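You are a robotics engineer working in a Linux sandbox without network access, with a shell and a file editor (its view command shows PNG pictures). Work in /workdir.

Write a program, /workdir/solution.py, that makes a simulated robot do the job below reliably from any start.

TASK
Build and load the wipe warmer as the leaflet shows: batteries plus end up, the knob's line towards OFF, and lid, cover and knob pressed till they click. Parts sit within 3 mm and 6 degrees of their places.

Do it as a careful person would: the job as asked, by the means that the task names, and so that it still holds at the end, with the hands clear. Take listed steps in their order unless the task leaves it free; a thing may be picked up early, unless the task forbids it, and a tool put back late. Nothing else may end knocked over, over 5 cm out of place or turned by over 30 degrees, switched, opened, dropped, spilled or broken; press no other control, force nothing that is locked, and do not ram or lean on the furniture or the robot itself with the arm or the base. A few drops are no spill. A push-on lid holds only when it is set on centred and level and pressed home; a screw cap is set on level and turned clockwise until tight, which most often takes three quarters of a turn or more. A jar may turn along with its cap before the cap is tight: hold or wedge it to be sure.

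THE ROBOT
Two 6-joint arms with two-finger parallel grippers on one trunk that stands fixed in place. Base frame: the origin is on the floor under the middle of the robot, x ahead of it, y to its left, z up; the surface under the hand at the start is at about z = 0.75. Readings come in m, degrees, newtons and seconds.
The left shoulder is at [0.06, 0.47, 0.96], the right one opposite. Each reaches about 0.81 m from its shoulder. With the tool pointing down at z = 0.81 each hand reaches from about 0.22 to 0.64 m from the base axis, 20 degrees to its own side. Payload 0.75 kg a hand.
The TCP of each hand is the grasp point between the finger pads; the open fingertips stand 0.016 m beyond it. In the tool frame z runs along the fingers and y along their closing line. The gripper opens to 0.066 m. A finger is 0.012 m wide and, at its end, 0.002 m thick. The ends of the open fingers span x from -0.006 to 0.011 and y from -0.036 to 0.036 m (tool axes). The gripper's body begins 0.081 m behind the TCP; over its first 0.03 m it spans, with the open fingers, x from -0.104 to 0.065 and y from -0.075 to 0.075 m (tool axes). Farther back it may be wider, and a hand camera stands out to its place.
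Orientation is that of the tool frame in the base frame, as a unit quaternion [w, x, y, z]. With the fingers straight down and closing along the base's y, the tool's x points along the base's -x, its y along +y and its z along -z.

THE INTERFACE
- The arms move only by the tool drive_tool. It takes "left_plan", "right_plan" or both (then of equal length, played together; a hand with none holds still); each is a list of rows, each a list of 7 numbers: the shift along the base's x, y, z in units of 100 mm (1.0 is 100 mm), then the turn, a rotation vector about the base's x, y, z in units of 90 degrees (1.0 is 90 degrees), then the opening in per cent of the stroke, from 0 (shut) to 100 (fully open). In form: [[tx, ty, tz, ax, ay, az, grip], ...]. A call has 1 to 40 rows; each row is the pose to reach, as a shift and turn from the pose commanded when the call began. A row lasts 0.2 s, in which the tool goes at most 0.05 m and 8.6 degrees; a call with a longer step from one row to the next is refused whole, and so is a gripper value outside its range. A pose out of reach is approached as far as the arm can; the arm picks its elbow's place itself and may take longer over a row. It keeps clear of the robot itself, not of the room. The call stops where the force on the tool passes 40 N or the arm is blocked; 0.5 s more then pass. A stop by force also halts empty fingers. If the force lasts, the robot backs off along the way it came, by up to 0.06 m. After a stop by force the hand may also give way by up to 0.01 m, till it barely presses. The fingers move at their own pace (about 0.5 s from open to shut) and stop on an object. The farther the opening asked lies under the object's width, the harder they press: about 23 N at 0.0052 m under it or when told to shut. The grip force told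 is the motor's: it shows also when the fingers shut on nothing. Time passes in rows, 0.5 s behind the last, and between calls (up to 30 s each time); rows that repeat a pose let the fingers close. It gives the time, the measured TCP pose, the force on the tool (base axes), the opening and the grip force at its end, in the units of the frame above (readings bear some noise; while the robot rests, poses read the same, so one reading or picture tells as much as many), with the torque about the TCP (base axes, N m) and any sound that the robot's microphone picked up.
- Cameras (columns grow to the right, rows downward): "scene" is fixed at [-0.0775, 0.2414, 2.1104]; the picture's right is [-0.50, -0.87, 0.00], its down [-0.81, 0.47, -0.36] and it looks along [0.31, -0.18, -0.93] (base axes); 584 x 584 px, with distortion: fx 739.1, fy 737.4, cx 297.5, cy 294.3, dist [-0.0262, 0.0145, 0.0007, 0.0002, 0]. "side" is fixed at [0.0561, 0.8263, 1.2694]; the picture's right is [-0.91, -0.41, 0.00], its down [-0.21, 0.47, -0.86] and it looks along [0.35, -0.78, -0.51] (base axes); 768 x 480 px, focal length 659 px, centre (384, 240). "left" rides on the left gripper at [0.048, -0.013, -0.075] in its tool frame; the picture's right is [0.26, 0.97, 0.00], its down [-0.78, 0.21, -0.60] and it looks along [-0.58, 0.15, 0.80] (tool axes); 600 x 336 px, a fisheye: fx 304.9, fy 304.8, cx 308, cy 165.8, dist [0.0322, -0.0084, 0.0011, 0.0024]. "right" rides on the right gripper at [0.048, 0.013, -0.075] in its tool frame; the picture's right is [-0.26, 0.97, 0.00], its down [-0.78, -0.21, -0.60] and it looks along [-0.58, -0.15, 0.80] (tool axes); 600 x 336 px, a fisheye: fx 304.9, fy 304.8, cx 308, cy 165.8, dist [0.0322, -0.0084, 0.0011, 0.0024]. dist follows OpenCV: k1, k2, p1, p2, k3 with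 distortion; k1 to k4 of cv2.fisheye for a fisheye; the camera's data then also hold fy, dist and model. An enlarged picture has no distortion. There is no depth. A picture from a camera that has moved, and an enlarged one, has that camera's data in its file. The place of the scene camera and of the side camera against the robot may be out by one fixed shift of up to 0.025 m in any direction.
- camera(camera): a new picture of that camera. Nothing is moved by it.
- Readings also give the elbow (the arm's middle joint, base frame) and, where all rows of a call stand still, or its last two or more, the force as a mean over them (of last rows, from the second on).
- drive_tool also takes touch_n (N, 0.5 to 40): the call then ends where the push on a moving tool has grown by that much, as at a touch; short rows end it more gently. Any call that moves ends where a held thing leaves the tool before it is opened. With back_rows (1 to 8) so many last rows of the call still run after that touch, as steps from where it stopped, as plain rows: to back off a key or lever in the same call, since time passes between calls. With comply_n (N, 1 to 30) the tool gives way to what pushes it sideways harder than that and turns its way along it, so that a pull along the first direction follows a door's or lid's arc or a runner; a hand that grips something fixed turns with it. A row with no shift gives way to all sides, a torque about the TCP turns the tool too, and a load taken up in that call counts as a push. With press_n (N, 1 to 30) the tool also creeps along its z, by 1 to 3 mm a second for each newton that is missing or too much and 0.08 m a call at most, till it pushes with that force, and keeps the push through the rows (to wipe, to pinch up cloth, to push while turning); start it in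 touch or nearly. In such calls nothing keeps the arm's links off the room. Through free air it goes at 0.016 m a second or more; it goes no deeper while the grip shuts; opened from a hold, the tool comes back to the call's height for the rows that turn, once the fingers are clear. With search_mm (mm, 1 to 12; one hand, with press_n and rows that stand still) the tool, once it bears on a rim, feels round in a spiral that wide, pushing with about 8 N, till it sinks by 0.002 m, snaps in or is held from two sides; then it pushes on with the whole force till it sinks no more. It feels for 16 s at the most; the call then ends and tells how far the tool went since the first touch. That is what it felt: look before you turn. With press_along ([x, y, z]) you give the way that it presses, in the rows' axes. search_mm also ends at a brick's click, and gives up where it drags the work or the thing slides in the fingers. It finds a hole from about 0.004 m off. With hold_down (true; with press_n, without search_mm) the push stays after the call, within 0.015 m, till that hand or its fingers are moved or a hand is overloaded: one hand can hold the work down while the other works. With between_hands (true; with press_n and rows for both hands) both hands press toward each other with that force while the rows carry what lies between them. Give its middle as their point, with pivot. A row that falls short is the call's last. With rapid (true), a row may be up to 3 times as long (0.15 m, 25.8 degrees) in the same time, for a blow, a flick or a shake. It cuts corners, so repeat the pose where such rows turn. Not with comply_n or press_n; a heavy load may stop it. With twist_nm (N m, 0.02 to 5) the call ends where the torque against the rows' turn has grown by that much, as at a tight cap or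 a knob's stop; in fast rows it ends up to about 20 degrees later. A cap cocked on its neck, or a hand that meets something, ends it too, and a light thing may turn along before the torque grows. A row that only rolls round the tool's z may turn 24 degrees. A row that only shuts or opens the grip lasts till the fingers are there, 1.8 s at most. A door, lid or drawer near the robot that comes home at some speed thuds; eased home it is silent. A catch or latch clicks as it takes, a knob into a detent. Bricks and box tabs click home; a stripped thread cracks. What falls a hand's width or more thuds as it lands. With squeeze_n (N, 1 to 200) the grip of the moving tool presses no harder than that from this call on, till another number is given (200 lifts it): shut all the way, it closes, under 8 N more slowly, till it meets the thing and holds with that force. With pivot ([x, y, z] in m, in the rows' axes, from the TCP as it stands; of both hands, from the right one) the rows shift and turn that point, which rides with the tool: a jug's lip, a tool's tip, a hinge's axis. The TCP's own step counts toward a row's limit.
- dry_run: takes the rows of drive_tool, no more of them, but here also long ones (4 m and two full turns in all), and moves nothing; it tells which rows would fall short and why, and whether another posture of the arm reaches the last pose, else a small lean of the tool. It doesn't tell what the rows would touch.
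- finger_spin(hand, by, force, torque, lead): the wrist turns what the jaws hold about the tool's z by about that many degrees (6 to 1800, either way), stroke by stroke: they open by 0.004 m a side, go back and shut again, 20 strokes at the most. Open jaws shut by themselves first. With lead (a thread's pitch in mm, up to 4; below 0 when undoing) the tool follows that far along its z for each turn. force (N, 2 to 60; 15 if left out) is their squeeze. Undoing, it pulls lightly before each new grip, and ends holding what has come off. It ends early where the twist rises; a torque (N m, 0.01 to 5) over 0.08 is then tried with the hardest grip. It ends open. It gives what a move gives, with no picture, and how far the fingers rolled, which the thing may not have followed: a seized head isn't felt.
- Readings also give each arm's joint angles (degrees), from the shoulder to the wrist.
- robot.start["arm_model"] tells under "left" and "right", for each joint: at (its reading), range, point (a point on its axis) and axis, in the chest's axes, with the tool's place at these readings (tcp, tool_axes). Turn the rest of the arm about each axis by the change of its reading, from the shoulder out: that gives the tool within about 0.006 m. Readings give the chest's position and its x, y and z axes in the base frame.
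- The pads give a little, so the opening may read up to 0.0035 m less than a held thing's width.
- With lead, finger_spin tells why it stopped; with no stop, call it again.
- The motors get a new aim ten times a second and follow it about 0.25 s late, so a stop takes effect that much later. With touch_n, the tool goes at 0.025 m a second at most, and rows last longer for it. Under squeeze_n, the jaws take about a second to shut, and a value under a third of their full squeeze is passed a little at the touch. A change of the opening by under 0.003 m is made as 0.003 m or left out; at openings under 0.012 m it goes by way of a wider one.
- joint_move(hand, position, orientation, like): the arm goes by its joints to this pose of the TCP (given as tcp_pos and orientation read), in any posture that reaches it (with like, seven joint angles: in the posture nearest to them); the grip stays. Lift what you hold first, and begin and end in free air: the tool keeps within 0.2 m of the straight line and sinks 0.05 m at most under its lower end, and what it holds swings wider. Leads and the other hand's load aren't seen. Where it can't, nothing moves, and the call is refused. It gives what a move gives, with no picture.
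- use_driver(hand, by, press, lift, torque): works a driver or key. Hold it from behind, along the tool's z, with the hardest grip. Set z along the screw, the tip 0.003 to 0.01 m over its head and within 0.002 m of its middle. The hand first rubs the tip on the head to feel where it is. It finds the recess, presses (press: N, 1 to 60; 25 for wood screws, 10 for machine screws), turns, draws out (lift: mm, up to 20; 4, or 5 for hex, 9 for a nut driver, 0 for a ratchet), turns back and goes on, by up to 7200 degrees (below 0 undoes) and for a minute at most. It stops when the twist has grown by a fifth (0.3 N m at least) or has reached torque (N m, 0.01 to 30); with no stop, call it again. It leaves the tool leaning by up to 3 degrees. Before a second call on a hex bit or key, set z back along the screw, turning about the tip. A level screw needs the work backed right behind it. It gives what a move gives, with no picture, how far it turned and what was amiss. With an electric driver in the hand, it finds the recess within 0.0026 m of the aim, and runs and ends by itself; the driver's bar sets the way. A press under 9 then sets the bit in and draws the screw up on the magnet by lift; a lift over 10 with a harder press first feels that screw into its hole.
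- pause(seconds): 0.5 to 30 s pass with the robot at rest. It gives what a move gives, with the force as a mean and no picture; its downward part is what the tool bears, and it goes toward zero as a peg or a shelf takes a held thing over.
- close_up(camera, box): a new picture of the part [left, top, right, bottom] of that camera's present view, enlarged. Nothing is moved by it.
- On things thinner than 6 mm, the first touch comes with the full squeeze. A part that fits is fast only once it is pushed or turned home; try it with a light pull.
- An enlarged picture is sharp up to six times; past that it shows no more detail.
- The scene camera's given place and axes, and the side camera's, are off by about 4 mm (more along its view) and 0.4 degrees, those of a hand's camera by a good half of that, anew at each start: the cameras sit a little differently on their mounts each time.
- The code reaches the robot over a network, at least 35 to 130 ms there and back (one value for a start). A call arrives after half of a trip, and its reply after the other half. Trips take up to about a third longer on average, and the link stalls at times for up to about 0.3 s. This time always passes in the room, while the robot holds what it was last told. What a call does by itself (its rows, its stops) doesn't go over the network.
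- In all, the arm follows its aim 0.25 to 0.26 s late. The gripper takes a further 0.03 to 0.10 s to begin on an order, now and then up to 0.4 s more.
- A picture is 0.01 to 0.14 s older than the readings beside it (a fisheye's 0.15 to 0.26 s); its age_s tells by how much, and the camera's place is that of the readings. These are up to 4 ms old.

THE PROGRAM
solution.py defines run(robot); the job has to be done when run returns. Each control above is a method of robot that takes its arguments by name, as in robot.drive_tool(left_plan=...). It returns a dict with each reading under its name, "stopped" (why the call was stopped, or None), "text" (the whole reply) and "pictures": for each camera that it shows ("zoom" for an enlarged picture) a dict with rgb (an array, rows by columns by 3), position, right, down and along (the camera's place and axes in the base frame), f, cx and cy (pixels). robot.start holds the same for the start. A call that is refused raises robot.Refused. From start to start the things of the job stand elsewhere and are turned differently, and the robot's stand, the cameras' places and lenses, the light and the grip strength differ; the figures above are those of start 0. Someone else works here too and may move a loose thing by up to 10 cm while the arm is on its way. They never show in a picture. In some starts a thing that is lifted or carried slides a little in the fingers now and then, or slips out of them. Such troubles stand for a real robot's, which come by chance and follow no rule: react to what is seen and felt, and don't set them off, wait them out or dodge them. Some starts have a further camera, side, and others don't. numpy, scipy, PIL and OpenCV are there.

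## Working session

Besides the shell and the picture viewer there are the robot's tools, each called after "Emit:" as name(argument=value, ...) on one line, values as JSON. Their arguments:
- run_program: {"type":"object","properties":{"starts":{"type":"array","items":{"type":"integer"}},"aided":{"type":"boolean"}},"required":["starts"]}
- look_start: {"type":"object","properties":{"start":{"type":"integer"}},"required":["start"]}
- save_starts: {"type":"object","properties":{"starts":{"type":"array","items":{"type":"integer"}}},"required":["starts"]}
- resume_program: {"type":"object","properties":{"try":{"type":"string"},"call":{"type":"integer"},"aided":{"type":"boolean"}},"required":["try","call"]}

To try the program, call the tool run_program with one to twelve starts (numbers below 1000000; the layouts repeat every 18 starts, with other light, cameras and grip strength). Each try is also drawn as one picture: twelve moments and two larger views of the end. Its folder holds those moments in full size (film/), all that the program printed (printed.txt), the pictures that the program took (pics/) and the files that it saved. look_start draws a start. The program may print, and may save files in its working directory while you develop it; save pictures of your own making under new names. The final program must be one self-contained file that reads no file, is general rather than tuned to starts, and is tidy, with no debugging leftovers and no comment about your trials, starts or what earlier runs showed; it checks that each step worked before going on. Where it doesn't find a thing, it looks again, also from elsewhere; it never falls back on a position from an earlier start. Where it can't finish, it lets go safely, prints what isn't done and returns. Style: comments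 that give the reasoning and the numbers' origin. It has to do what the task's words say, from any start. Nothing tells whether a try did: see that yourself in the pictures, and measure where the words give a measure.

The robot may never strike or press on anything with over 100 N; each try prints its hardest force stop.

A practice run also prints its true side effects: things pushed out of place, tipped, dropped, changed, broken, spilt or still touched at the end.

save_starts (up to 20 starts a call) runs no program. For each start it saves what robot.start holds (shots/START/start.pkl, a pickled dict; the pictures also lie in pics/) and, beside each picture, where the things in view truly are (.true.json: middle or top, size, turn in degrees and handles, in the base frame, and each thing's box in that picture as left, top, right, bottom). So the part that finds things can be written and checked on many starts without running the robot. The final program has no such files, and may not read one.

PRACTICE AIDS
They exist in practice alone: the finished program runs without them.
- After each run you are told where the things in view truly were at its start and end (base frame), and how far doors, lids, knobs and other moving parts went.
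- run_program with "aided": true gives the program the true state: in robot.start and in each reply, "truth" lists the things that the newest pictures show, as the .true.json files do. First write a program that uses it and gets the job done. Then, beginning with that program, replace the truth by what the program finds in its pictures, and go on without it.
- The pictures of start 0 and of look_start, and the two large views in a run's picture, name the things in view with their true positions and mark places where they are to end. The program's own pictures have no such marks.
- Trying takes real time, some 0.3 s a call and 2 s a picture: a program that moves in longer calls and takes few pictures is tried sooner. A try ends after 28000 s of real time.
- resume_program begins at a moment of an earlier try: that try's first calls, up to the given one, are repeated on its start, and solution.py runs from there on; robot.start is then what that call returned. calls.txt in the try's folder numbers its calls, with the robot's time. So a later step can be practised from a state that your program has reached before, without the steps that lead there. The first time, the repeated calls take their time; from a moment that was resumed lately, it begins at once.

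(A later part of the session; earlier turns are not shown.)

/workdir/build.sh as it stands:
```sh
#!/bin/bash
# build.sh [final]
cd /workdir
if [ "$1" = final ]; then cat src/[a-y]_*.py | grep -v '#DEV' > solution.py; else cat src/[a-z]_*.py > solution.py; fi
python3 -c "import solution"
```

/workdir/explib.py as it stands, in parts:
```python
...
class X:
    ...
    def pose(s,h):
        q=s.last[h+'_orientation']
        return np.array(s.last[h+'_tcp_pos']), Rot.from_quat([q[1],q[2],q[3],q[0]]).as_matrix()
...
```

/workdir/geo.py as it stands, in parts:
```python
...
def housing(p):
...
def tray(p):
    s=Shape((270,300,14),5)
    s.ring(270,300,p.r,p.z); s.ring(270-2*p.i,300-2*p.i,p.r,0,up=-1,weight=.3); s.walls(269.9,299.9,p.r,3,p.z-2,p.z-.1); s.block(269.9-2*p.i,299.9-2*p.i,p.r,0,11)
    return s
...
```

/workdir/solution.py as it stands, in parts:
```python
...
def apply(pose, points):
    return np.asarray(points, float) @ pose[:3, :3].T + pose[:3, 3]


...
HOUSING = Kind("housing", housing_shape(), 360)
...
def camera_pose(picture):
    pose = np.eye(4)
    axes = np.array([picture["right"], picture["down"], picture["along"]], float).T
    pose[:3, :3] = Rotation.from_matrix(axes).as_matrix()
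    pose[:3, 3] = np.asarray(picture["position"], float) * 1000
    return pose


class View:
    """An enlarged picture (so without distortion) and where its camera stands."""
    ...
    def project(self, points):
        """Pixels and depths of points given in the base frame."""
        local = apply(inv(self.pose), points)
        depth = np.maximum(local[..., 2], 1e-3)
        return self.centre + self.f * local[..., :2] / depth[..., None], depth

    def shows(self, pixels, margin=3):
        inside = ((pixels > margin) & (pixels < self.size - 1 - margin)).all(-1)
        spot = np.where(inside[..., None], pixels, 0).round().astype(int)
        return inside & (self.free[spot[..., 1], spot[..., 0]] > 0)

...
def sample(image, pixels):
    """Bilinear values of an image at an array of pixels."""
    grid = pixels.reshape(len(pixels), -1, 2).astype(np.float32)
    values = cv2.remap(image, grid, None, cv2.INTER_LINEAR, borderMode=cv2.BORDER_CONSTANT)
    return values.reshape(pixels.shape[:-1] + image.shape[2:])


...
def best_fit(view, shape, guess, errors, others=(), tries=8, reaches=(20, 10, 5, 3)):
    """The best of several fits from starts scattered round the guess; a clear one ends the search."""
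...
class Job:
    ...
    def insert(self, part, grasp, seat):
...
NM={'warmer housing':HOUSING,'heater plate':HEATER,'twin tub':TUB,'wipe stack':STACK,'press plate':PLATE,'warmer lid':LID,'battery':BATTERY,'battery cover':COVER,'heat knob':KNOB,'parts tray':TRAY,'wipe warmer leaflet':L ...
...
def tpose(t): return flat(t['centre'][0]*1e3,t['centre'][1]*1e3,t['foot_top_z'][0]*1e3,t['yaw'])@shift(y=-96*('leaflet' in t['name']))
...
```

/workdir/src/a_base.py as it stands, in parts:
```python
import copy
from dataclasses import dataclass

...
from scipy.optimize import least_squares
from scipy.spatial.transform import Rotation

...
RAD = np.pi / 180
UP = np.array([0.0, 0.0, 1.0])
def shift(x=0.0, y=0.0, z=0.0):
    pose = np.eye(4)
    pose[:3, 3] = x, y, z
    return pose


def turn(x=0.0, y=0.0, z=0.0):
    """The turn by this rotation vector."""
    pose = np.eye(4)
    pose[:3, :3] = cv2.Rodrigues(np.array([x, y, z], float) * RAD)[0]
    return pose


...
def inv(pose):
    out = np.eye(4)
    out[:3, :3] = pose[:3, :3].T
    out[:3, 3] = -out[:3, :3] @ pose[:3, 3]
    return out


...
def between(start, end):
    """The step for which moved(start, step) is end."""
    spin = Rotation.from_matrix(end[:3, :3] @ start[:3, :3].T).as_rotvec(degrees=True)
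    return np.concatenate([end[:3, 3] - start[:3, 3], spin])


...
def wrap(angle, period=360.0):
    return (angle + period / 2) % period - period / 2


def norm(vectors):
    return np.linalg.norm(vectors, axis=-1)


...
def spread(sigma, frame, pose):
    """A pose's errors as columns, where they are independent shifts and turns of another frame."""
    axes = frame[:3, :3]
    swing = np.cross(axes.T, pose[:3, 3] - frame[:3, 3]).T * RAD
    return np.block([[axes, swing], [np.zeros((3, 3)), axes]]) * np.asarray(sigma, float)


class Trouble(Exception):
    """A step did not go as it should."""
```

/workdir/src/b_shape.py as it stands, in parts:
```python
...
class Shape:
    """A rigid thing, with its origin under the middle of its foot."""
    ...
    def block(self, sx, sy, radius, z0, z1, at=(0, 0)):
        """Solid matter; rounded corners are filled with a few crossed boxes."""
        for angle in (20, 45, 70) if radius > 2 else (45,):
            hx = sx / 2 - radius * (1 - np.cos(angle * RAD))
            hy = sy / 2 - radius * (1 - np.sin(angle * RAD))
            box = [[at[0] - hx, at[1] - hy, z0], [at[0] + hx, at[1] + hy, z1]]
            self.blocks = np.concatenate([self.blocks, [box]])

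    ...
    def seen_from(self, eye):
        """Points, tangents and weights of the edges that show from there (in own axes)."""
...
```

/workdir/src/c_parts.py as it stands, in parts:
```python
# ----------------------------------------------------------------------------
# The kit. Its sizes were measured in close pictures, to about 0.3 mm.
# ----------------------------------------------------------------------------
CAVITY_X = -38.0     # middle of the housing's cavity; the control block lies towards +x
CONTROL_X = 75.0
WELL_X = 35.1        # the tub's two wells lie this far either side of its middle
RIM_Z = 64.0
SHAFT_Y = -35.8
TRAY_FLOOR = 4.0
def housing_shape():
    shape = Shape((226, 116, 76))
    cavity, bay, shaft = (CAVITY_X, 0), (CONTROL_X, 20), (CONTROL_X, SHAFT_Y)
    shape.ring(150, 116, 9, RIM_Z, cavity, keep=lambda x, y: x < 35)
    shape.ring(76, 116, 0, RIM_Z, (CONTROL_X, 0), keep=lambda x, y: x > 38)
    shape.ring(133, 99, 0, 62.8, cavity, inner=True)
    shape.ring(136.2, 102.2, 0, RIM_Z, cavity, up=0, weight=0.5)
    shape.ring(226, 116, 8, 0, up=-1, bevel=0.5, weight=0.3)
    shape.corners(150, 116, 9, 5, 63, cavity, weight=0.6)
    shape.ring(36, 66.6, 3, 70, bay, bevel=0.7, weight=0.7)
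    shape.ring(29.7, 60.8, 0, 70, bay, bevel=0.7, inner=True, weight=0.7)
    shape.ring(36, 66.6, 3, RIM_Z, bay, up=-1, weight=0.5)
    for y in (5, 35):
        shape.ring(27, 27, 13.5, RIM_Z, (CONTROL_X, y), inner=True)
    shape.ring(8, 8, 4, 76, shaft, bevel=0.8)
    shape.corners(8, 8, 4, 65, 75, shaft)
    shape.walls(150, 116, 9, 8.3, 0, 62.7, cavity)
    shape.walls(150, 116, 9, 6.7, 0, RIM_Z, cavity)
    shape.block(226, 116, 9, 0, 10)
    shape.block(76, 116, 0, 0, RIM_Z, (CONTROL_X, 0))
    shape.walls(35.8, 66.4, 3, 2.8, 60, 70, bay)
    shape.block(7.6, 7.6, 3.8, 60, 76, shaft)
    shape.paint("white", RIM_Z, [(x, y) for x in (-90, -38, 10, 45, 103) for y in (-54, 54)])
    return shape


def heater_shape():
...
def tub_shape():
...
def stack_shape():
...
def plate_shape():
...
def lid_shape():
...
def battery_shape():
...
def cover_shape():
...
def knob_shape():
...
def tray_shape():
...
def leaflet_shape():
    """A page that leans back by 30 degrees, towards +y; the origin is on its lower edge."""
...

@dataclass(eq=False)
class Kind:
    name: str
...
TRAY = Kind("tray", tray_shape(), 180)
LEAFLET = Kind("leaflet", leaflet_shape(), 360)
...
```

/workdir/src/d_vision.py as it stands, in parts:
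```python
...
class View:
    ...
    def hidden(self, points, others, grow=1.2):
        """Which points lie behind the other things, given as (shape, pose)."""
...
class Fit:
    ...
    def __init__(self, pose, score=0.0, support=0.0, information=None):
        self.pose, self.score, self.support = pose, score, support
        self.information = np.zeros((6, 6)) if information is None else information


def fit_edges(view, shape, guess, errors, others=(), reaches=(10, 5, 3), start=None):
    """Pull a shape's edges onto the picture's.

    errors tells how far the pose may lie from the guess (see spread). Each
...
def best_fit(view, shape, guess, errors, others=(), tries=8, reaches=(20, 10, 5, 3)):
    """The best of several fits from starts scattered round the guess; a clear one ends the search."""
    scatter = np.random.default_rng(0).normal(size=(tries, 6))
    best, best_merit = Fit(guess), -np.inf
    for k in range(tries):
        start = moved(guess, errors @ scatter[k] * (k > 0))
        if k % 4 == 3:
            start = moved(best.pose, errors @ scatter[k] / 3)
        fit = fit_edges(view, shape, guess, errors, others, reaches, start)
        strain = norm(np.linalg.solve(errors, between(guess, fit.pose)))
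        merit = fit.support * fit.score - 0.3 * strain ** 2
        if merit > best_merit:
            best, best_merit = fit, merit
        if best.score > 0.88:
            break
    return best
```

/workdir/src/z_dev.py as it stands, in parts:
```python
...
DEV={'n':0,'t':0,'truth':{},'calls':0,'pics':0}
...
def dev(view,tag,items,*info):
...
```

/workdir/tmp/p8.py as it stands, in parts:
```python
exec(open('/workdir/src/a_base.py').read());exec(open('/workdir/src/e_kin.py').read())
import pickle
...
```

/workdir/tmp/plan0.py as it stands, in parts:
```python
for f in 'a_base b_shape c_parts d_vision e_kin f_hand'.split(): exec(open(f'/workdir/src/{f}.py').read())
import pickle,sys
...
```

View /workdir/tmp/m.png

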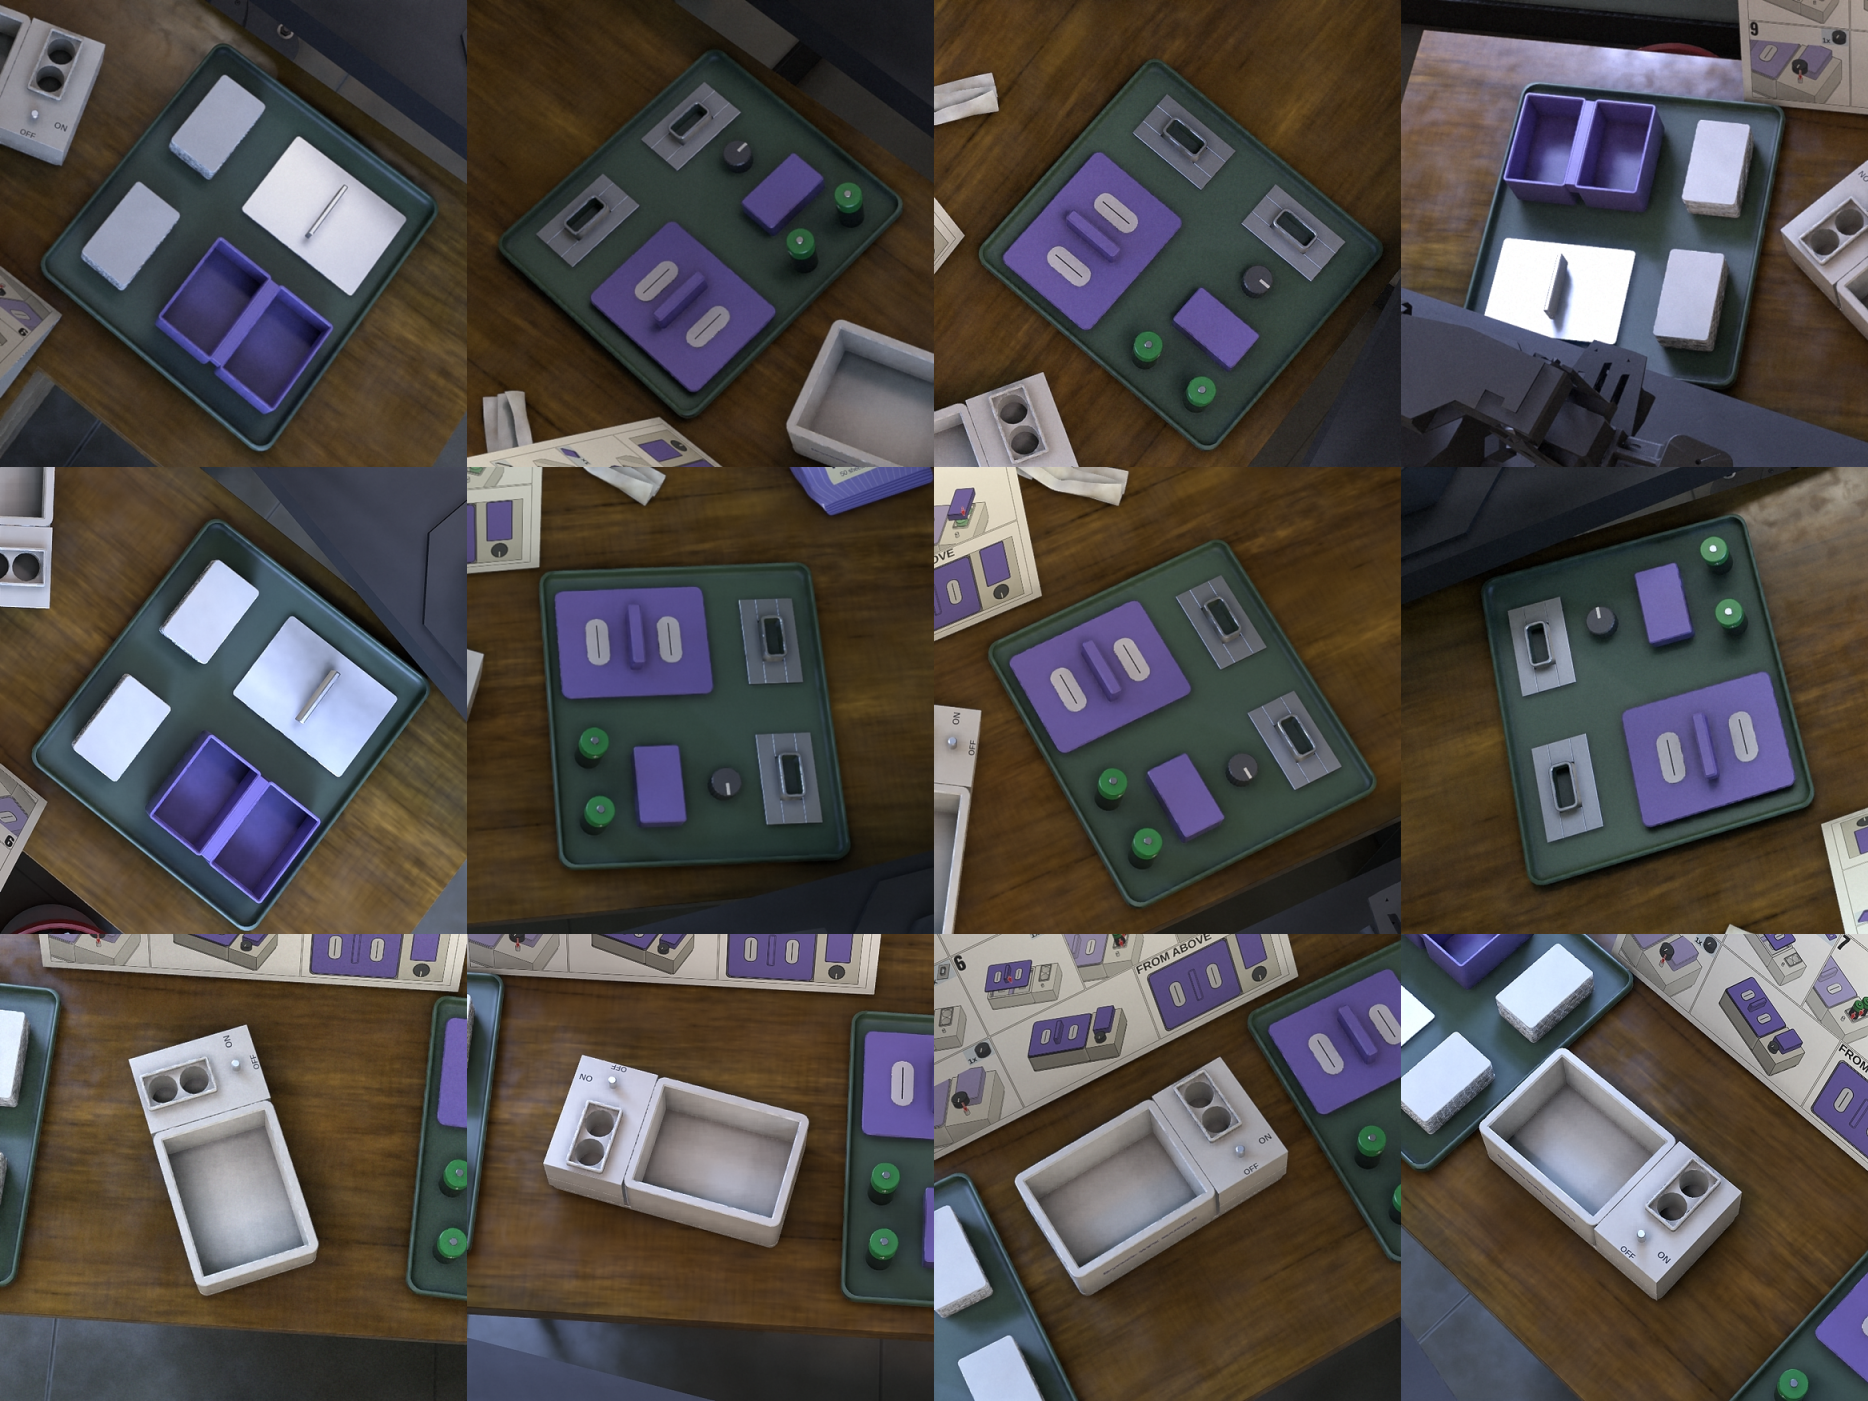

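```bash
cd /workdir && export OMP_NUM_THREADS=1 && ./build.sh && cat > tmp/sdata.py <<'E'
import glob,json,pickle,sys,os
sys.path.insert(0,'/workdir')
from solution import *
TT=pickle.load(open('/workdir/truth18.pkl','rb'))
def load(f):
    d=json.load(open(f[:-4]+'.json')); d['rgb']=cv2.imread(f)[...,::-1]; return d
def view(f):
    d=load(f) if isinstance(f,str) else f
    return View(d,camera_pose(d))
def sets():
    for r in sorted(glob.glob('/workdir/runs/01[01]_start*')):
        s=int(r.split('start')[1]); fs=[f for f in sorted(glob.glob(r+'/pics/00[3-6]_zoom.png'))]
        yield s,fs
def truths(s): return [(NM[t['name']],tpose(t)) for t in TT[s%18] if t['name'] in NM]
E
python3 - <<'E'
import pickle,numpy as np
TT=pickle.load(open('/workdir/truth18.pkl','rb'))
st=pickle.load(open('/workdir/shots/0/start.pkl','rb'))
print(st['arm_model']['left']['range'],st['arm_model']['right']['range'])
def add(s,name,c,yaw): TT[s].append(dict(name=name,centre=c,yaw=yaw,foot_top_z=[.75,.8]))
for s,T in TT.items(): print(s,[ (t['name'][-4:],t['centre'][:2],t['yaw']) for t in T if t['name'] in('parts tray','wipe warmer leaflet')],sum(t['name'] in ('heater plate','twin tub','wipe stack','press plate','warmer lid','battery','battery cover','heat knob') for t in T))
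E
cat > tmp/col.py <<'E'
from sdata import *
import collections
C=collections.defaultdict(list)
for s,fs in sets():
    T=truths(s); H=[p for k,p in T if k is HOUSING][0]
    v=view(fs[1]); f=best_fit(v,HOUSING.shape,H,np.diag([12,12,12,.3,.3,.5]),tries=30); off=f.pose[:3,3]-H[:3,3]
    print(s,off,'%.2f'%f.score,end='; ')
    for fn in fs:
        v=view(fn)
        for k,p in T:
            px=v.project(apply(p,k.shape.spots)+off)[0]
            if v.shows(px).all(): C[k.name].append(np.median(sample(v.smooth,px),0))
print()
for k,c in C.items():
    c=np.array(c); L=np.log(c+8); 
    print('%-14s'%k,len(c),'bright',np.percentile(c.max(1),[0,50,100]),'lnR/G',np.percentile(L[:,0]-L[:,1],[0,50,100])*100,'lnB/G',np.percentile(L[:,2]-L[:,1],[0,50,100])*100)
E
cd tmp && python3 col.py
```

```text
[[-175.0, 175.0], [-104.0, 70.0], [0.0, 0.0], [2.0, 178.0], [-175.0, 175.0], [-105.0, 126.0], [-175.0, 175.0]] [[-175.0, 175.0], [-104.0, 70.0], [0.0, 0.0], [2.0, 178.0], [-175.0, 175.0], [-105.0, 126.0], [-175.0, 175.0]]
0 [('tray', [0.42, 0.314], -93.0), ('tray', [0.37, -0.253], -98.0), ('flet', [0.658, -0.01], -94.0)] 11
1 [('tray', [0.388, -0.292], -92.0), ('tray', [0.375, 0.319], -90.0), ('flet', [0.646, 0.025], -88.0)] 11
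2 [('tray', [0.404, 0.392], -77.0), ('tray', [0.529, -0.205], -76.0), ('flet', [0.713, 0.154], -77.0)] 11
3 [('tray', [0.394, -0.231], -84.0), ('flet', [0.622, 0.069], -83.0), ('tray', [0.339, 0.339], -83.0)] 11
4 [('tray', [0.394, -0.384], -107.0), ('tray', [0.54, 0.239], -106.0), ('flet', [0.722, -0.143], -104.0)] 11
5 [('tray', [0.412, -0.336], -100.0), ('tray', [0.515, 0.234], -100.0)] 11
6 [('tray', [0.374, -0.343], -102.0)] 11
7 [('tray', [0.448, -0.206], -77.0), ('flet', [0.63, 0.177], -78.0), ('tray', [0.321, 0.416], -78.0)] 11
8 [('tray', [0.486, -0.181], -80.0), ('tray', [0.388, 0.432], -79.0), ('flet', [0.69, 0.185], -79.0)] 11
9 [('tray', [0.478, -0.226], -79.0), ('flet', [0.673, 0.154], -79.0), ('tray', [0.35, 0.395], -78.0)] 11
10 [('tray', [0.514, -0.201], -82.0), ('tray', [0.438, 0.393], -82.0), ('flet', [0.726, 0.129], -82.0)] 11
11 [('tray', [0.371, -0.345], -102.0), ('tray', [0.484, 0.28], -99.0)] 11
12 [('tray', [0.388, -0.381], -101.0), ('tray', [0.494, 0.259], -98.0), ('flet', [0.7, -0.073], -98.0)] 11
13 [('tray', [0.385, -0.35], -98.0), ('flet', [0.686, -0.06], -95.0), ('tray', [0.466, 0.262], -95.0)] 11
14 [('tray', [0.434, -0.328], -103.0), ('tray', [0.546, 0.245], -103.0)] 11
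15 [('tray', [0.347, -0.335], -97.0), ('flet', [0.646, -0.024], -95.0), ('tray', [0.421, 0.309], -95.0)] 11
16 [('tray', [0.399, -0.272], -88.0), ('tray', [0.421, 0.3], -90.0), ('flet', [0.67, 0.0], -90.0)] 11
17 [('tray', [0.478, -0.254], -79.0), ('tray', [0.392, 0.371], -80.0), ('flet', [0.689, 0.118], -80.0)] 11
15 [-1.3  1.2  1.1] 0.88; 19 [ 7.9 -9.1  6.3] 0.89; 22 [12.5  2.3  3.2] 0.86; 23 [-17.   -3.4   4. ] 0.89; 24 [-12.    2.2   0.4] 0.89; 25 [ 5.  -5.   4.2] 0.87; 26 [ 7.3 14.6 13.4] 0.91; 27 [21.2 -7.6  6.7] 0.85; 29 [-2.1 13.1  9.5] 0.90; 30 [  7.2 -14.2   9.8] 0.87; 32 [ 4.9 17.4  3.8] 0.87; 34 [-17.4  -7.6   3.3] 0.90; 35 [-18.   -6.7   1.9] 0.90; 
housing        26 bright [159.9 190.9 235. ] lnR/G [-4.4 -0.7  4.2] lnB/G [ 0.6  4.7 11.6]
heater plate   16 bright [227.  254.3 254.9] lnR/G [-10.5  -1.7   0.4] lnB/G [-0.   1.  20.6]
twin tub       16 bright [ 94.5 122.3 171.3] lnR/G [-4.7  5.2 14.8] lnB/G [46.7 61.1 77.7]
wipe stack     42 bright [181.4 244.2 254.9] lnR/G [-9.3 -5.1 -1.3] lnB/G [ 0.2 11.1 15.9]
press plate    36 bright [ 94.3 117.3 182. ] lnR/G [-10.4  -4.8  -0.2] lnB/G [ 4.8 10.7 18.8]
battery        46 bright [ 91.9 116.7 151.3] lnR/G [-80.9 -67.4 -38.3] lnB/G [-52.7 -41.  -26.8]
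lid            18 bright [118.  146.6 170.4] lnR/G [ 7.1 12.5 18.3] lnB/G [44.6 54.  57.3]
battery cover  18 bright [127.2 154.5 183.7] lnR/G [ 5.7  9.5 14.4] lnB/G [41.6 53.9 57.9]
knob           18 bright [61.7 75.9 96.4] lnR/G [-7.8 -3.9  1. ] lnB/G [ 6.5 11.3 18.4]
tray           33 bright [ 39.7  64.7 108.9] lnR/G [-30.  -20.3  -2.3] lnB/G [-20.1  -3.6  19.8]
leaflet        13 bright [138.1 157.6 178.4] lnR/G [1.1 4.6 9.7] lnB/G [-10.3  -4.3  -2.6]
```

```bash
cd /workdir && export OMP_NUM_THREADS=1 && python3 - <<'E'
import pickle
TT=pickle.load(open('/workdir/truth18.pkl','rb'))
def add(s,name,c,yaw): TT[s].append(dict(name=name,centre=c,yaw=yaw,foot_top_z=[.75,.8]))
add(5,'wipe warmer leaflet',[0.71,-0.104,.883],-100)
pickle.dump(TT,open('/workdir/truth18.pkl','wb'))
E
git init -q . 2>/dev/null; printf 'runs\nshots\ntmp\nstart0\nold\n__pycache__\n*.png\n' > .gitignore; git add -A >/dev/null 2>&1; git -c user.name=a -c user.email=a@b commit -qm "happy path" ; 
mv src/k_job.py src/p_job.py; mv src/i_plan.py src/k_plan.py; mv src/h_bench.py src/j_bench.py; mv src/g_arm.py src/i_arm.py; mv src/f_hand.py src/h_hand.py; mv src/e_kin.py src/g_kin.py
cat > src/e_search.py <<'E'


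# ----------------------------------------------------------------------------
# Searching a picture for things whose places are not known.
# ----------------------------------------------------------------------------

# Middle and half width of each colour in ln(red / green), ln(blue / green) and
# brightness. They are about twice as wide as the light makes them vary.
COLOURS = {"white": ((0.0, 0.04, 220), (0.14, 0.2, 90)),
           "metal": ((-0.03, 0.08, 175), (0.11, 0.18, 100)),
           "purple": ((0.1, 0.6, 140), (0.2, 0.24, 120)),
           "green": ((-0.75, -0.45, 130), (0.35, 0.25, 100)),
           "dark": ((-0.02, 0.11, 75), (0.09, 0.12, 45)),
           "tray": ((-0.24, -0.02, 75), (0.13, 0.22, 70))}


def colour_map(view, colour):
    """1 where the picture has the colour, falling to 0 at twice its width."""
    red, green, blue = cv2.split(np.log(view.smooth + 8))
    middle, half = COLOURS[colour]
    features = np.dstack([red - green, blue - green, view.smooth.max(2)])
    return np.clip(2 - (np.abs(features - middle) / half).max(2), 0, 1).astype(np.float32)


def edge_maps(view, pixels):
    """For eight directions across an edge, whether there is one within so many pixels."""
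    floor, maps = 0.8 + view.grain, []
    for angle in np.arange(8) * np.pi / 8:
        nx, ny = np.float32(np.cos(angle)), np.float32(np.sin(angle))
        strength = norm(view.gx * nx + view.gy * ny) - 1.5 * norm(view.gy * nx - view.gx * ny)
        strength = np.maximum(strength - floor, 0)
        maps.append(widen(strength / (strength + 2 * floor), pixels))
    return maps


def widen(image, pixels):
    size = 2 * int(pixels / 2 + 0.5) + 1
    return cv2.GaussianBlur(cv2.dilate(image, np.ones((size, size), np.uint8)), (0, 0), max(0.5, pixels / 2))


def scan(view, shape, places, turns, step):
    """Rough merits of the shape at each turn and place; edges are tried only where the colour suits."""
    middle = places.mean(0)
    pixels = step * view.f / view.project(middle)[1]
    colours, edges = widen(colour_map(view, shape.colour), pixels / 2), edge_maps(view, pixels / 2)
    local = apply(inv(view.pose), places).astype(np.float32)

    def read(image, chosen, offsets):
        points = local[chosen, None] + (offsets @ view.pose[:3, :3]).astype(np.float32)
        return sample(image, np.float32(view.centre) + np.float32(view.f) * points[..., :2] / points[..., 2:])

    merits = np.zeros((len(turns), len(places)))
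    for merit, pose in zip(merits, turns):
        colour = read(colours, slice(None), apply(pose, shape.spots)).mean(1)
        chosen = np.flatnonzero(colour > 0.55)
        if len(chosen) == 0:
            continue
        own, tangent, weight = shape.seen_from(apply(inv(pose), view.pose[:3, 3] - middle))
        some = np.unique(np.linspace(0, len(own) - 1, 80).astype(int))
        offsets, weight = apply(pose, own[some]), weight[some] / weight[some].sum()
        along = (view.project(middle + offsets + apply(pose, tangent[some]))[0]
                 - view.project(middle + offsets)[0])
        direction = np.round(np.arctan2(along[:, 0], -along[:, 1]) / (np.pi / 8)).astype(int) % 8
        for k in np.unique(direction):
            merit[chosen] += read(edges[k], chosen, offsets[direction == k]) @ weight[direction == k]
        merit *= colour
    return merits


def search(view, kind, middle, half, others=(), count=4, lying=np.eye(4), sigma_z=3.0):
    """Fits for the likeliest places of a thing whose foot is as high as the middle of a window."""
    shape = kind.shape
    radius = norm(shape.size[:2]) / 2
    step = max(3.0, radius / 25)
    places = np.array([(x, y, 0) for x in np.arange(-half[0], half[0] + 1, step)
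                       for y in np.arange(-half[1], half[1] + 1, step)]) + middle
    places = places[view.shows(view.project(places)[0])]
    if len(places) == 0:
        return []
    yaws = np.linspace(0, kind.symmetry, int(kind.symmetry * RAD * radius / step) + 1, endpoint=False)
    turns = [turn(z=yaw) @ lying for yaw in yaws]
    merits = scan(view, shape, places, turns, step)
    fits = []
    for _ in range(8 * count):
        k, i = np.unravel_index(merits.argmax(), merits.shape)
        if merits[k, i] < 0.15 or len(fits) == count:
            break
        alike = np.abs(wrap(yaws - yaws[k], kind.symmetry)) * RAD * radius < 3 * step
        merits[np.ix_(alike | (radius < 25), norm(places - places[i]) < 3 * step)] = 0
        guess = shift(*places[i]) @ turns[k]
        if view.hidden(apply(guess, shape.spots), others).mean() < 0.5:
            errors = spread((step, step, sigma_z, 0.3, 0.3, 2 * step / radius / RAD), shift(*places[i]), guess)
            fits.append(judged(view, shape, fit_edges(view, shape, guess, errors, others, (6, 3))))
    return fits


def judged(view, shape, fit):
    """The fit, its score lowered as far as the thing's colour is missing."""
    pixels = view.project(apply(fit.pose, shape.spots))[0]
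    shown = view.shows(pixels)
    colour = sample(colour_map(view, shape.colour), pixels)[shown].mean() if shown.any() else 0.0
    fit.score *= min(1.0, colour / 0.8)
    return fit
E
./build.sh && cat > tmp/s1.py <<'E'
from sdata import *
import time
for s,fs in sets():
    v=view(fs[0]); T=truths(s); out=[]
    for k in (LEAFLET,TRAY,HOUSING):
        t=time.time(); F=search(v,k,np.array([470,0,750.]),(300,560),sigma_z=12,count=6); t=time.time()-t
        F.sort(key=lambda f:-f.score*f.support)
        def err(f):
            c=[between(p,f.pose) for kk,p in T if kk is k]
            if not c: return '?'
            e=min(c,key=lambda e:norm(e[:3])); return '+%d'%e[2] if norm(e[:3])<35 and abs(wrap(e[5],k.symmetry))<3 else 'x'
        out.append('%.1fs '%t+' '.join('%d/%d%s'%(f.score*100,f.support,err(f)) for f in F[:4]))
    print(s,' | '.join(out))
E
cd tmp; python3 s1.py
```

```text
15 1.4s 99/154+5 75/116x 69/107x 68/105x | 1.3s 98/130+3 99/119+-1 80/96+-3 66/100+0 | 4.6s 94/204+0 59/127+-11 57/126x 57/123x
19 1.3s 97/148+14 74/112+7 66/101x 65/102x | 1.0s 98/153+-9 99/133+13 59/119+-6 52/108x | 4.3s 92/241+9 71/186+-8 62/166+15 59/157x
22 1.6s 100/161+5 72/117+1 64/103x 59/95x | 1.3s 98/120+7 99/119+-7 57/84+-5 51/81x | 5.6s 92/197+1 80/177+25 58/118x 52/113x
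23 1.6s 99/169+6 73/123x 70/119x 79/90x | 1.4s 99/130+-6 97/123+10 52/90+-4 51/89x | 5.4s 94/220+5 59/123x 57/117x 55/114x
24 1.3s 100/153? 73/96? 71/94? 59/76? | 0.9s 100/159x 99/150+0 50/120x 48/107x | 4.0s 92/261+0 59/165x 58/159x 54/152x
25 1.3s 98/170+7 75/87x 72/83x 70/83x | 0.9s 100/138+8 76/104+-14 50/88x 39/79x | 5.0s 95/235+3 67/167+0 55/117x 53/113x
26 1.4s 99/168+15 71/122x 78/88x 63/107x | 1.0s 99/131+10 99/127+-1 48/92x 48/86x | 5.0s 96/233+10 61/148x 62/128x 60/122x
27 1.4s 100/159+12 74/113+-12 76/104x 60/83x | 1.0s 100/138+-9 100/133+11 58/109+-14 48/109x | 4.2s 92/219+2 55/138x 53/136x 55/130x
29 1.4s 98/162? 69/113? 68/112? 62/102? | 1.4s 99/120+14 97/118+-1 75/93+-1 57/90+3 | 5.2s 93/204+7 82/181+11 81/179+12 54/102x
30 1.5s 100/146+17 75/109+10 71/104x 65/96x | 1.0s 99/130+5 98/123+1 45/98x 48/86x | 5.5s 93/217+8 78/181+12 65/152x 65/150+0
32 1.3s 99/170? 72/122? 83/94? 62/105? | 1.2s 94/135+-3 100/124+6 40/91x 48/72x | 4.9s 92/222+4 58/141x 58/124x 55/129x
34 1.4s 99/171+4 84/95x 61/102x 42/47x | 1.1s 99/139+-13 100/131+6 60/110x 52/102x | 5.0s 94/230+1 80/201x 68/150x 66/147x
35 1.6s 99/163+2 66/109x 63/102x 76/43x | 1.2s 100/136+1 99/110+-10 60/112x 49/72x | 5.6s 95/213+2 95/211+2 61/138+7 59/133xbash: git: command not found
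```

```bash
cd /workdir && export OMP_NUM_THREADS=1 && mkdir -p bak && cp -r src bak/src_010 && python3 - <<'E'
import re
def sub(f,a,b,n=1):
    s=open('src/'+f).read(); assert a in s,(f,a); open('src/'+f,'w').write(s.replace(a,b) if n==0 else s.replace(a,b,n))
sub('c_parts.py','''[(x, y) for x in (-90, -38, 10, 45, 103) for y in (-54, 54)])''','''[(x, y) for x in (45, 105) for y in (-52, 0, 52)])''')
s=open('src/c_parts.py').read()
s=s[:s.index('@dataclass(eq=False)\nclass Kind')]+'''def table_shape():
    shape = Shape((3000, 3000, 0))
    shape.block(3000, 3000, 0, -30, -2)       # a little low, so that it hides no foot edge
    return shape


@dataclass(eq=False)
class Kind:
    name: str
    shape: Shape
    symmetry: float = 360.0    # it looks the same after this turn
    grips: tuple = ()          # (direction in its own frame, width) along which the fingers may close
    tips: float = 0.0          # height of the fingertips over its foot
    mouth: float = 0.0         # height of its foot over its seat where it meets its hole
    drop: float = 0.0          # height of its foot over its seat where the fingers have to let go
    clicks: bool = False


def round_grips(width):
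    return tuple((direction, width) for direction in range(0, 180, 30))


TABLE = Kind("table", table_shape())
HOUSING = Kind("housing", housing_shape())
TRAY = Kind("tray", tray_shape(), 180)
LEAFLET = Kind("leaflet", leaflet_shape())
HEATER = Kind("heater plate", heater_shape(), 180, ((0, 5),), tips=13, mouth=56)
TUB = Kind("twin tub", tub_shape(), 180, ((0, 15.2),), tips=31, mouth=52)
# No finger fits beside a stack or a battery in its well, so these slide the last bit.
STACK = Kind("wipe stack", stack_shape(), 180, ((0, 53),), tips=21, mouth=40, drop=30)
PLATE = Kind("press plate", plate_shape(), 180, ((0, 22), (90, 44)), tips=8, mouth=10)
LID = Kind("lid", lid_shape(), 180, ((0, 12),), tips=18, mouth=6, clicks=True)
BATTERY = Kind("battery", battery_shape(), 30, round_grips(26), tips=37, mouth=42, drop=9)
COVER = Kind("battery cover", cover_shape(), 180, ((0, 43),), tips=10, mouth=6, clicks=True)
KNOB = Kind("knob", knob_shape(), 360, round_grips(27), tips=8, mouth=12, clicks=True)

# The leaflet's steps in their order, each with its seat in the housing. OFF is
# printed on the housing's -y side, so the knob sits with the housing's own yaw.
STEPS = (
    (HEATER, shift(CAVITY_X, 0, 8)),
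    (TUB, shift(CAVITY_X, 0, 12)),
    (STACK, shift(CAVITY_X - WELL_X, 0, 15.5)),
    (STACK, shift(CAVITY_X + WELL_X, 0, 15.5)),
    (PLATE, shift(CAVITY_X - WELL_X, 0, 45.5)),
    (PLATE, shift(CAVITY_X + WELL_X, 0, 45.5)),
    (LID, shift(CAVITY_X, 0, 58)),
    (BATTERY, shift(CONTROL_X, 5, 28)),
    (BATTERY, shift(CONTROL_X, 35, 28)),
    (COVER, shift(CONTROL_X, 20, RIM_Z)),
    (KNOB, shift(CONTROL_X, SHAFT_Y, RIM_Z)),
)
'''
open('src/c_parts.py','w').write(s)
sub('c_parts.py','shape.block(226, 116, 9, 0, 10)','shape.block(226, 116, 9, 0, 8)')
sub('e_search.py','''    pixels = view.project(apply(fit.pose, shape.spots))[0]
    shown = view.shows(pixels)
    colour = sample(colour_map(view, shape.colour), pixels)[shown].mean() if shown.any() else 0.0
    fit.score *= min(1.0, colour / 0.8)''','''    rgb = sample(view.smooth, view.project(apply(fit.pose, shape.spots))[0])
    fit.score *= min(1.0, likeness(rgb, shape.colour).mean() / 0.75)''')
sub('e_search.py','''def colour_map(view, colour):
    """1 where the picture has the colour, falling to 0 at twice its width."""
    red, green, blue = cv2.split(np.log(view.smooth + 8))
    middle, half = COLOURS[colour]
    features = np.dstack([red - green, blue - green, view.smooth.max(2)])
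    return np.clip(2 - (np.abs(features - middle) / half).max(2), 0, 1).astype(np.float32)''','''def likeness(rgb, colour):
    """1 for pixels that have the colour, falling to 0 at twice its width."""
    red, green, blue = np.moveaxis(np.log(rgb + 8), -1, 0)
    features = red - green, blue - green, rgb.max(-1)
    away = [np.abs(feature - middle) / half for feature, middle, half in zip(features, *COLOURS[colour])]
    return np.clip(2 - np.max(away, axis=0), 0, 1)''')
sub('e_search.py','colour_map(view, shape.colour), pixels / 2), edge_maps','likeness(view.smooth, shape.colour), pixels / 2), edge_maps')
sub('d_vision.py','''if information is None else information
''','''if information is None else information

    @property
    def merit(self):
        return self.support * self.score
''')
sub('d_vision.py','merit = fit.support * fit.score - 0.3','merit = fit.merit - 0.3')
sub('a_base.py','from dataclasses import dataclass','from dataclasses import dataclass, replace')
sub('a_base.py','from scipy.spatial.transform','from scipy.sparse import coo_matrix\nfrom scipy.sparse.csgraph import dijkstra\nfrom scipy.spatial import ConvexHull, cKDTree\nfrom scipy.spatial.transform')
E
cat > sub.py <<'E'
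def sub(f,a,b):
    import glob
    f=glob.glob('/workdir/src/'+f+'*.py')[0]; s=open(f).read(); assert s.count(a)==1,(f,a,s.count(a)); open(f,'w').write(s.replace(a,b))
E
cat > src/j_bench.py <<'E'


# ----------------------------------------------------------------------------
# The bench: what stands where.
# ----------------------------------------------------------------------------

TABLE_HEIGHT = 750.0                           # from the robot's description
WORK_MIDDLE, WORK_HALF = (470, 0), (320, 600)  # the part of the table that the arms can get at
SCENE_PIXELS = 584


@dataclass(eq=False)
class Thing:
    kind: Kind
    pose: np.ndarray

    def overlaps(self, other):
        """Whether the middle of either lies within the other's footprint."""
        return any((np.abs(apply(inv(a.pose) @ b.pose, b.kind.shape.size * UP / 2) - a.kind.shape.size * UP / 2)
                    < a.kind.shape.size / 2 + (6, 6, 30)).all() for a, b in ((self, other), (other, self)))


def strongest(finds, wanted, least):
    """Things of the wanted kinds, from the best (kind, fit) finds that are not in each other's place."""
    wanted, things = list(wanted), []
    for kind, fit in sorted(finds, key=lambda find: -find[1].score ** 3 * find[1].support ** 0.5):
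        thing = Thing(kind, fit.pose)
        if kind in wanted and fit.score > least and not any(map(thing.overlaps, things)):
            wanted.remove(kind)
            things.append(thing)
    return things


class Bench:
    def __init__(self, robot):
        self.robot = robot
        self.scene_error = np.zeros(3)     # the scene camera's true place less its given one
        self.table = Thing(TABLE, shift(*WORK_MIDDLE, TABLE_HEIGHT))
        # The housing's shape grows by each part that goes in.
        self.housing = Thing(replace(HOUSING, shape=housing_shape()), self.table.pose)
        self.leaflets, self.trays, self.parts = [], [], []

    @property
    def level(self):
        return self.table.pose[2, 3]

    def obstacles(self, *apart):
        things = [self.table, self.housing] + self.leaflets + self.trays + self.parts
        return [(thing.kind.shape, thing.pose) for thing in things if thing not in apart]

    def scene(self, middle=None, half=0.0):
        """The scene camera's whole view, or so many mm round a point of it."""
        box = np.array([0, 0, SCENE_PIXELS, SCENE_PIXELS])
        if middle is not None:
            whole = self.robot.start["pictures"]["scene"]
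            x, y, depth = apply(inv(camera_pose(whole)), middle - self.scene_error)
            pixel = np.array([x, y]) * whole["f"] / depth + (whole["cx"], whole["cy"])
            half = min(round(half * whole["f"] / depth), SCENE_PIXELS // 2)
            box = np.tile(np.clip(pixel.round(), half, SCENE_PIXELS - half), 2) + (-half, -half, half, half)
        picture = self.robot.close_up(camera="scene", box=list(map(int, box)))["pictures"]["zoom"]
        return View(picture, shift(*self.scene_error) @ camera_pose(picture))

    def find_large_things(self):
        """Find the leaflet, the trays and the housing in the scene; the arms must be out of the way."""
        view, middle = self.scene(), self.table.pose[:3, 3]

        def best(kind, count, least, others=()):
            fits = search(view, kind, middle, WORK_HALF, others, count + 4, sigma_z=6)
            return strongest([(kind, fit) for fit in fits], [kind] * count, least)

        self.leaflets, self.trays = best(LEAFLET, 1, 0.8), best(TRAY, 2, 0.7)
        for rough in best(self.housing.kind, 2, 0.5, self.obstacles(self.housing, *self.parts)):
            view = self.scene(rough.pose[:3, 3], 230)
            if self.find_housing(view, rough.pose[:3, 3], 20):
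                return view
        raise Trouble("the housing was not found")

    def find_housing(self, view, middle, half):
        kind = self.housing.kind
        fits = search(view, kind, middle, (half, half), self.obstacles(self.housing, *self.parts), sigma_z=10)
        dev(view, 'findh', [(kind.shape, f.pose) for f in fits[:1]], [round(f.score, 2) for f in fits])  #DEV
        for found in strongest([(kind, fit) for fit in fits], [kind], 0.7):
            self.housing.pose = found.pose
            return True
        return False

    def find_parts(self, view, middle, kinds):
        """All likely (kind, fit) finds of these kinds, on or beside a tray."""
        middle = np.append(middle[:2], self.level + TRAY_FLOOR)
        return [(kind, fit) for kind in dict.fromkeys(kinds)
                for fit in search(view, kind, middle, (220, 220), self.obstacles(*self.parts))
                if not self.housing.overlaps(Thing(kind, fit.pose))]
E
./build.sh && cat > tmp/s2.py <<'E'
from sdata import *
import time,solution
solution.dev=lambda *a:None
class Fake:
    def __init__(s,fs):
        s.P=[load(f) for f in fs]; s.start={'pictures':{'scene':s.P[0]}}; s.real=True
    def close_up(s,camera,box):
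        W=s.P[0]; s.real=True
        if box[2]-box[0]>580: return {'pictures':{'zoom':W}}
        c=(np.array(box[:2])+box[2:])/2
        for p in s.P[1:]:
            pc=(292-np.array([p['cx'],p['cy']]))/p['f']*W['f']+(W['cx'],W['cy'])
            if norm(pc-c)<40: return {'pictures':{'zoom':p}}
        k=584/(box[2]-box[0]); p=dict(W); s.real=False
        p['rgb']=cv2.resize(np.ascontiguousarray(W['rgb'][box[1]:box[3],box[0]:box[2]]),(584,584),interpolation=cv2.INTER_CUBIC)
        p['f']=W['f']*k;p['cx']=(W['cx']-box[0])*k;p['cy']=(W['cy']-box[1])*k
        return {'pictures':{'zoom':p}}
for s,fs in list(sets())[int(sys.argv[1])::2]:
    r=Fake(fs); b=Bench(r); t=time.time(); b.find_large_things(); t1=time.time()-t; T=truths(s)
    e=[p for k,p in T if k is HOUSING][0][:3,3]-b.housing.pose[:3,3]; b.scene_error=e
    for th in [b.housing]+b.trays+b.leaflets: th.pose=shift(*e)@th.pose; th.pose[2,3]=750
    K=[k for k,_ in STEPS]; F=[]; real=[]
    for tr in b.trays: F+=b.find_parts(b.scene(tr.pose[:3,3],230),tr.pose[:3,3],K); real.append(r.real)
    def err(k,pose):
        e=min([between(p,pose) for kk,p in T if kk is k],key=lambda e:norm(e[:3])); return norm(e[:2]),abs(wrap(e[5],k.symmetry))*(k is not BATTERY)
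    P=strongest(F,K,.6); E_=np.array([err(p.kind,p.pose) for p in P])
    o=[]
    for k in dict.fromkeys(K):
        good=sorted([f.score for kk,f in F if kk is k and any(f.pose is p.pose for p in P)]); bad=[f.score for kk,f in F if kk is k and err(k,f.pose)[0]>10]
        o.append('%s %d/%d'%(k.name.split()[-1][:4],100*min(good,default=0),100*max(bad,default=0)))
    print(s,np.array(real)*1,'%.0f+%.0fs'%(t1,time.time()-t-t1),len(P),E_.max(0),' '.join(o),flush=True)
E
cd tmp; python3 s2.py 0 & python3 s2.py 1; wait
```

```text
15 [1 0] 8+12s 11 [3.1 1.7] plat 93/48 tub 79/47 stac 82/97 plat 95/60 lid 97/38 batt 85/32 cove 94/49 knob 87/42
19 [1 1] 7+13s 11 [3.1 4.1] plat 99/63 tub 87/51 stac 94/72 plat 92/53 lid 98/45 batt 90/27 cove 98/65 knob 87/58
23 [0 0] 9+14s 11 [1.9 9.5] plat 83/57 tub 82/51 stac 84/76 plat 88/53 lid 96/54 batt 88/38 cove 87/67 knob 84/46
22 [0 0] 9+15s 11 [2.6 2.7] plat 84/57 tub 82/53 stac 92/86 plat 90/55 lid 95/58 batt 84/34 cove 87/63 knob 89/51
24 [0 1] 7+14s 11 [1.7 4.3] plat 98/61 tub 89/54 stac 97/85 plat 96/57 lid 99/56 batt 90/33 cove 98/64 knob 95/48
25 [0 1] 8+18s 11 [3.  0.4] plat 84/52 tub 95/59 stac 97/67 plat 90/60 lid 96/62 batt 83/28 cove 78/62 knob 74/54
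27 [1 0] 8+13s 11 [2.7 1.8] plat 97/61 tub 92/59 stac 98/97 plat 97/59 lid 97/64 batt 76/0 cove 91/67 knob 94/55
26 [0 0] 9+16s 11 [3.3 4.1] plat 81/56 tub 87/54 stac 93/85 plat 91/59 lid 95/57 batt 91/0 cove 78/63 knob 88/55
29 [1 0] 9+14s 11 [1.7 3.1] plat 82/55 tub 78/51 stac 92/73 plat 98/55 lid 99/57 batt 95/35 cove 95/69 knob 92/45
30 [0 0] 9+14s 11 [3.5 3.4] plat 88/49 tub 82/60 stac 85/97 plat 91/53 lid 96/48 batt 80/36 cove 92/55 knob 87/48
34 [0 1] 8+14s 11 [3.1 7.8] plat 94/51 tub 85/58 stac 97/78 plat 98/58 lid 99/58 batt 96/35 cove 99/59 knob 94/49
32 [0 0] 8+14s 11 [2.6 7.4] plat 89/60 tub 90/54 stac 95/74 plat 90/57 lid 94/58 batt 93/37 cove 90/71 knob 82/45
35 [0 0] 9+14s 11 [2.7 3. ] plat 85/54 tub 89/55 stac 92/96 plat 96/56 lid 98/52 batt 85/25 cove 95/66 knob 90/55
```

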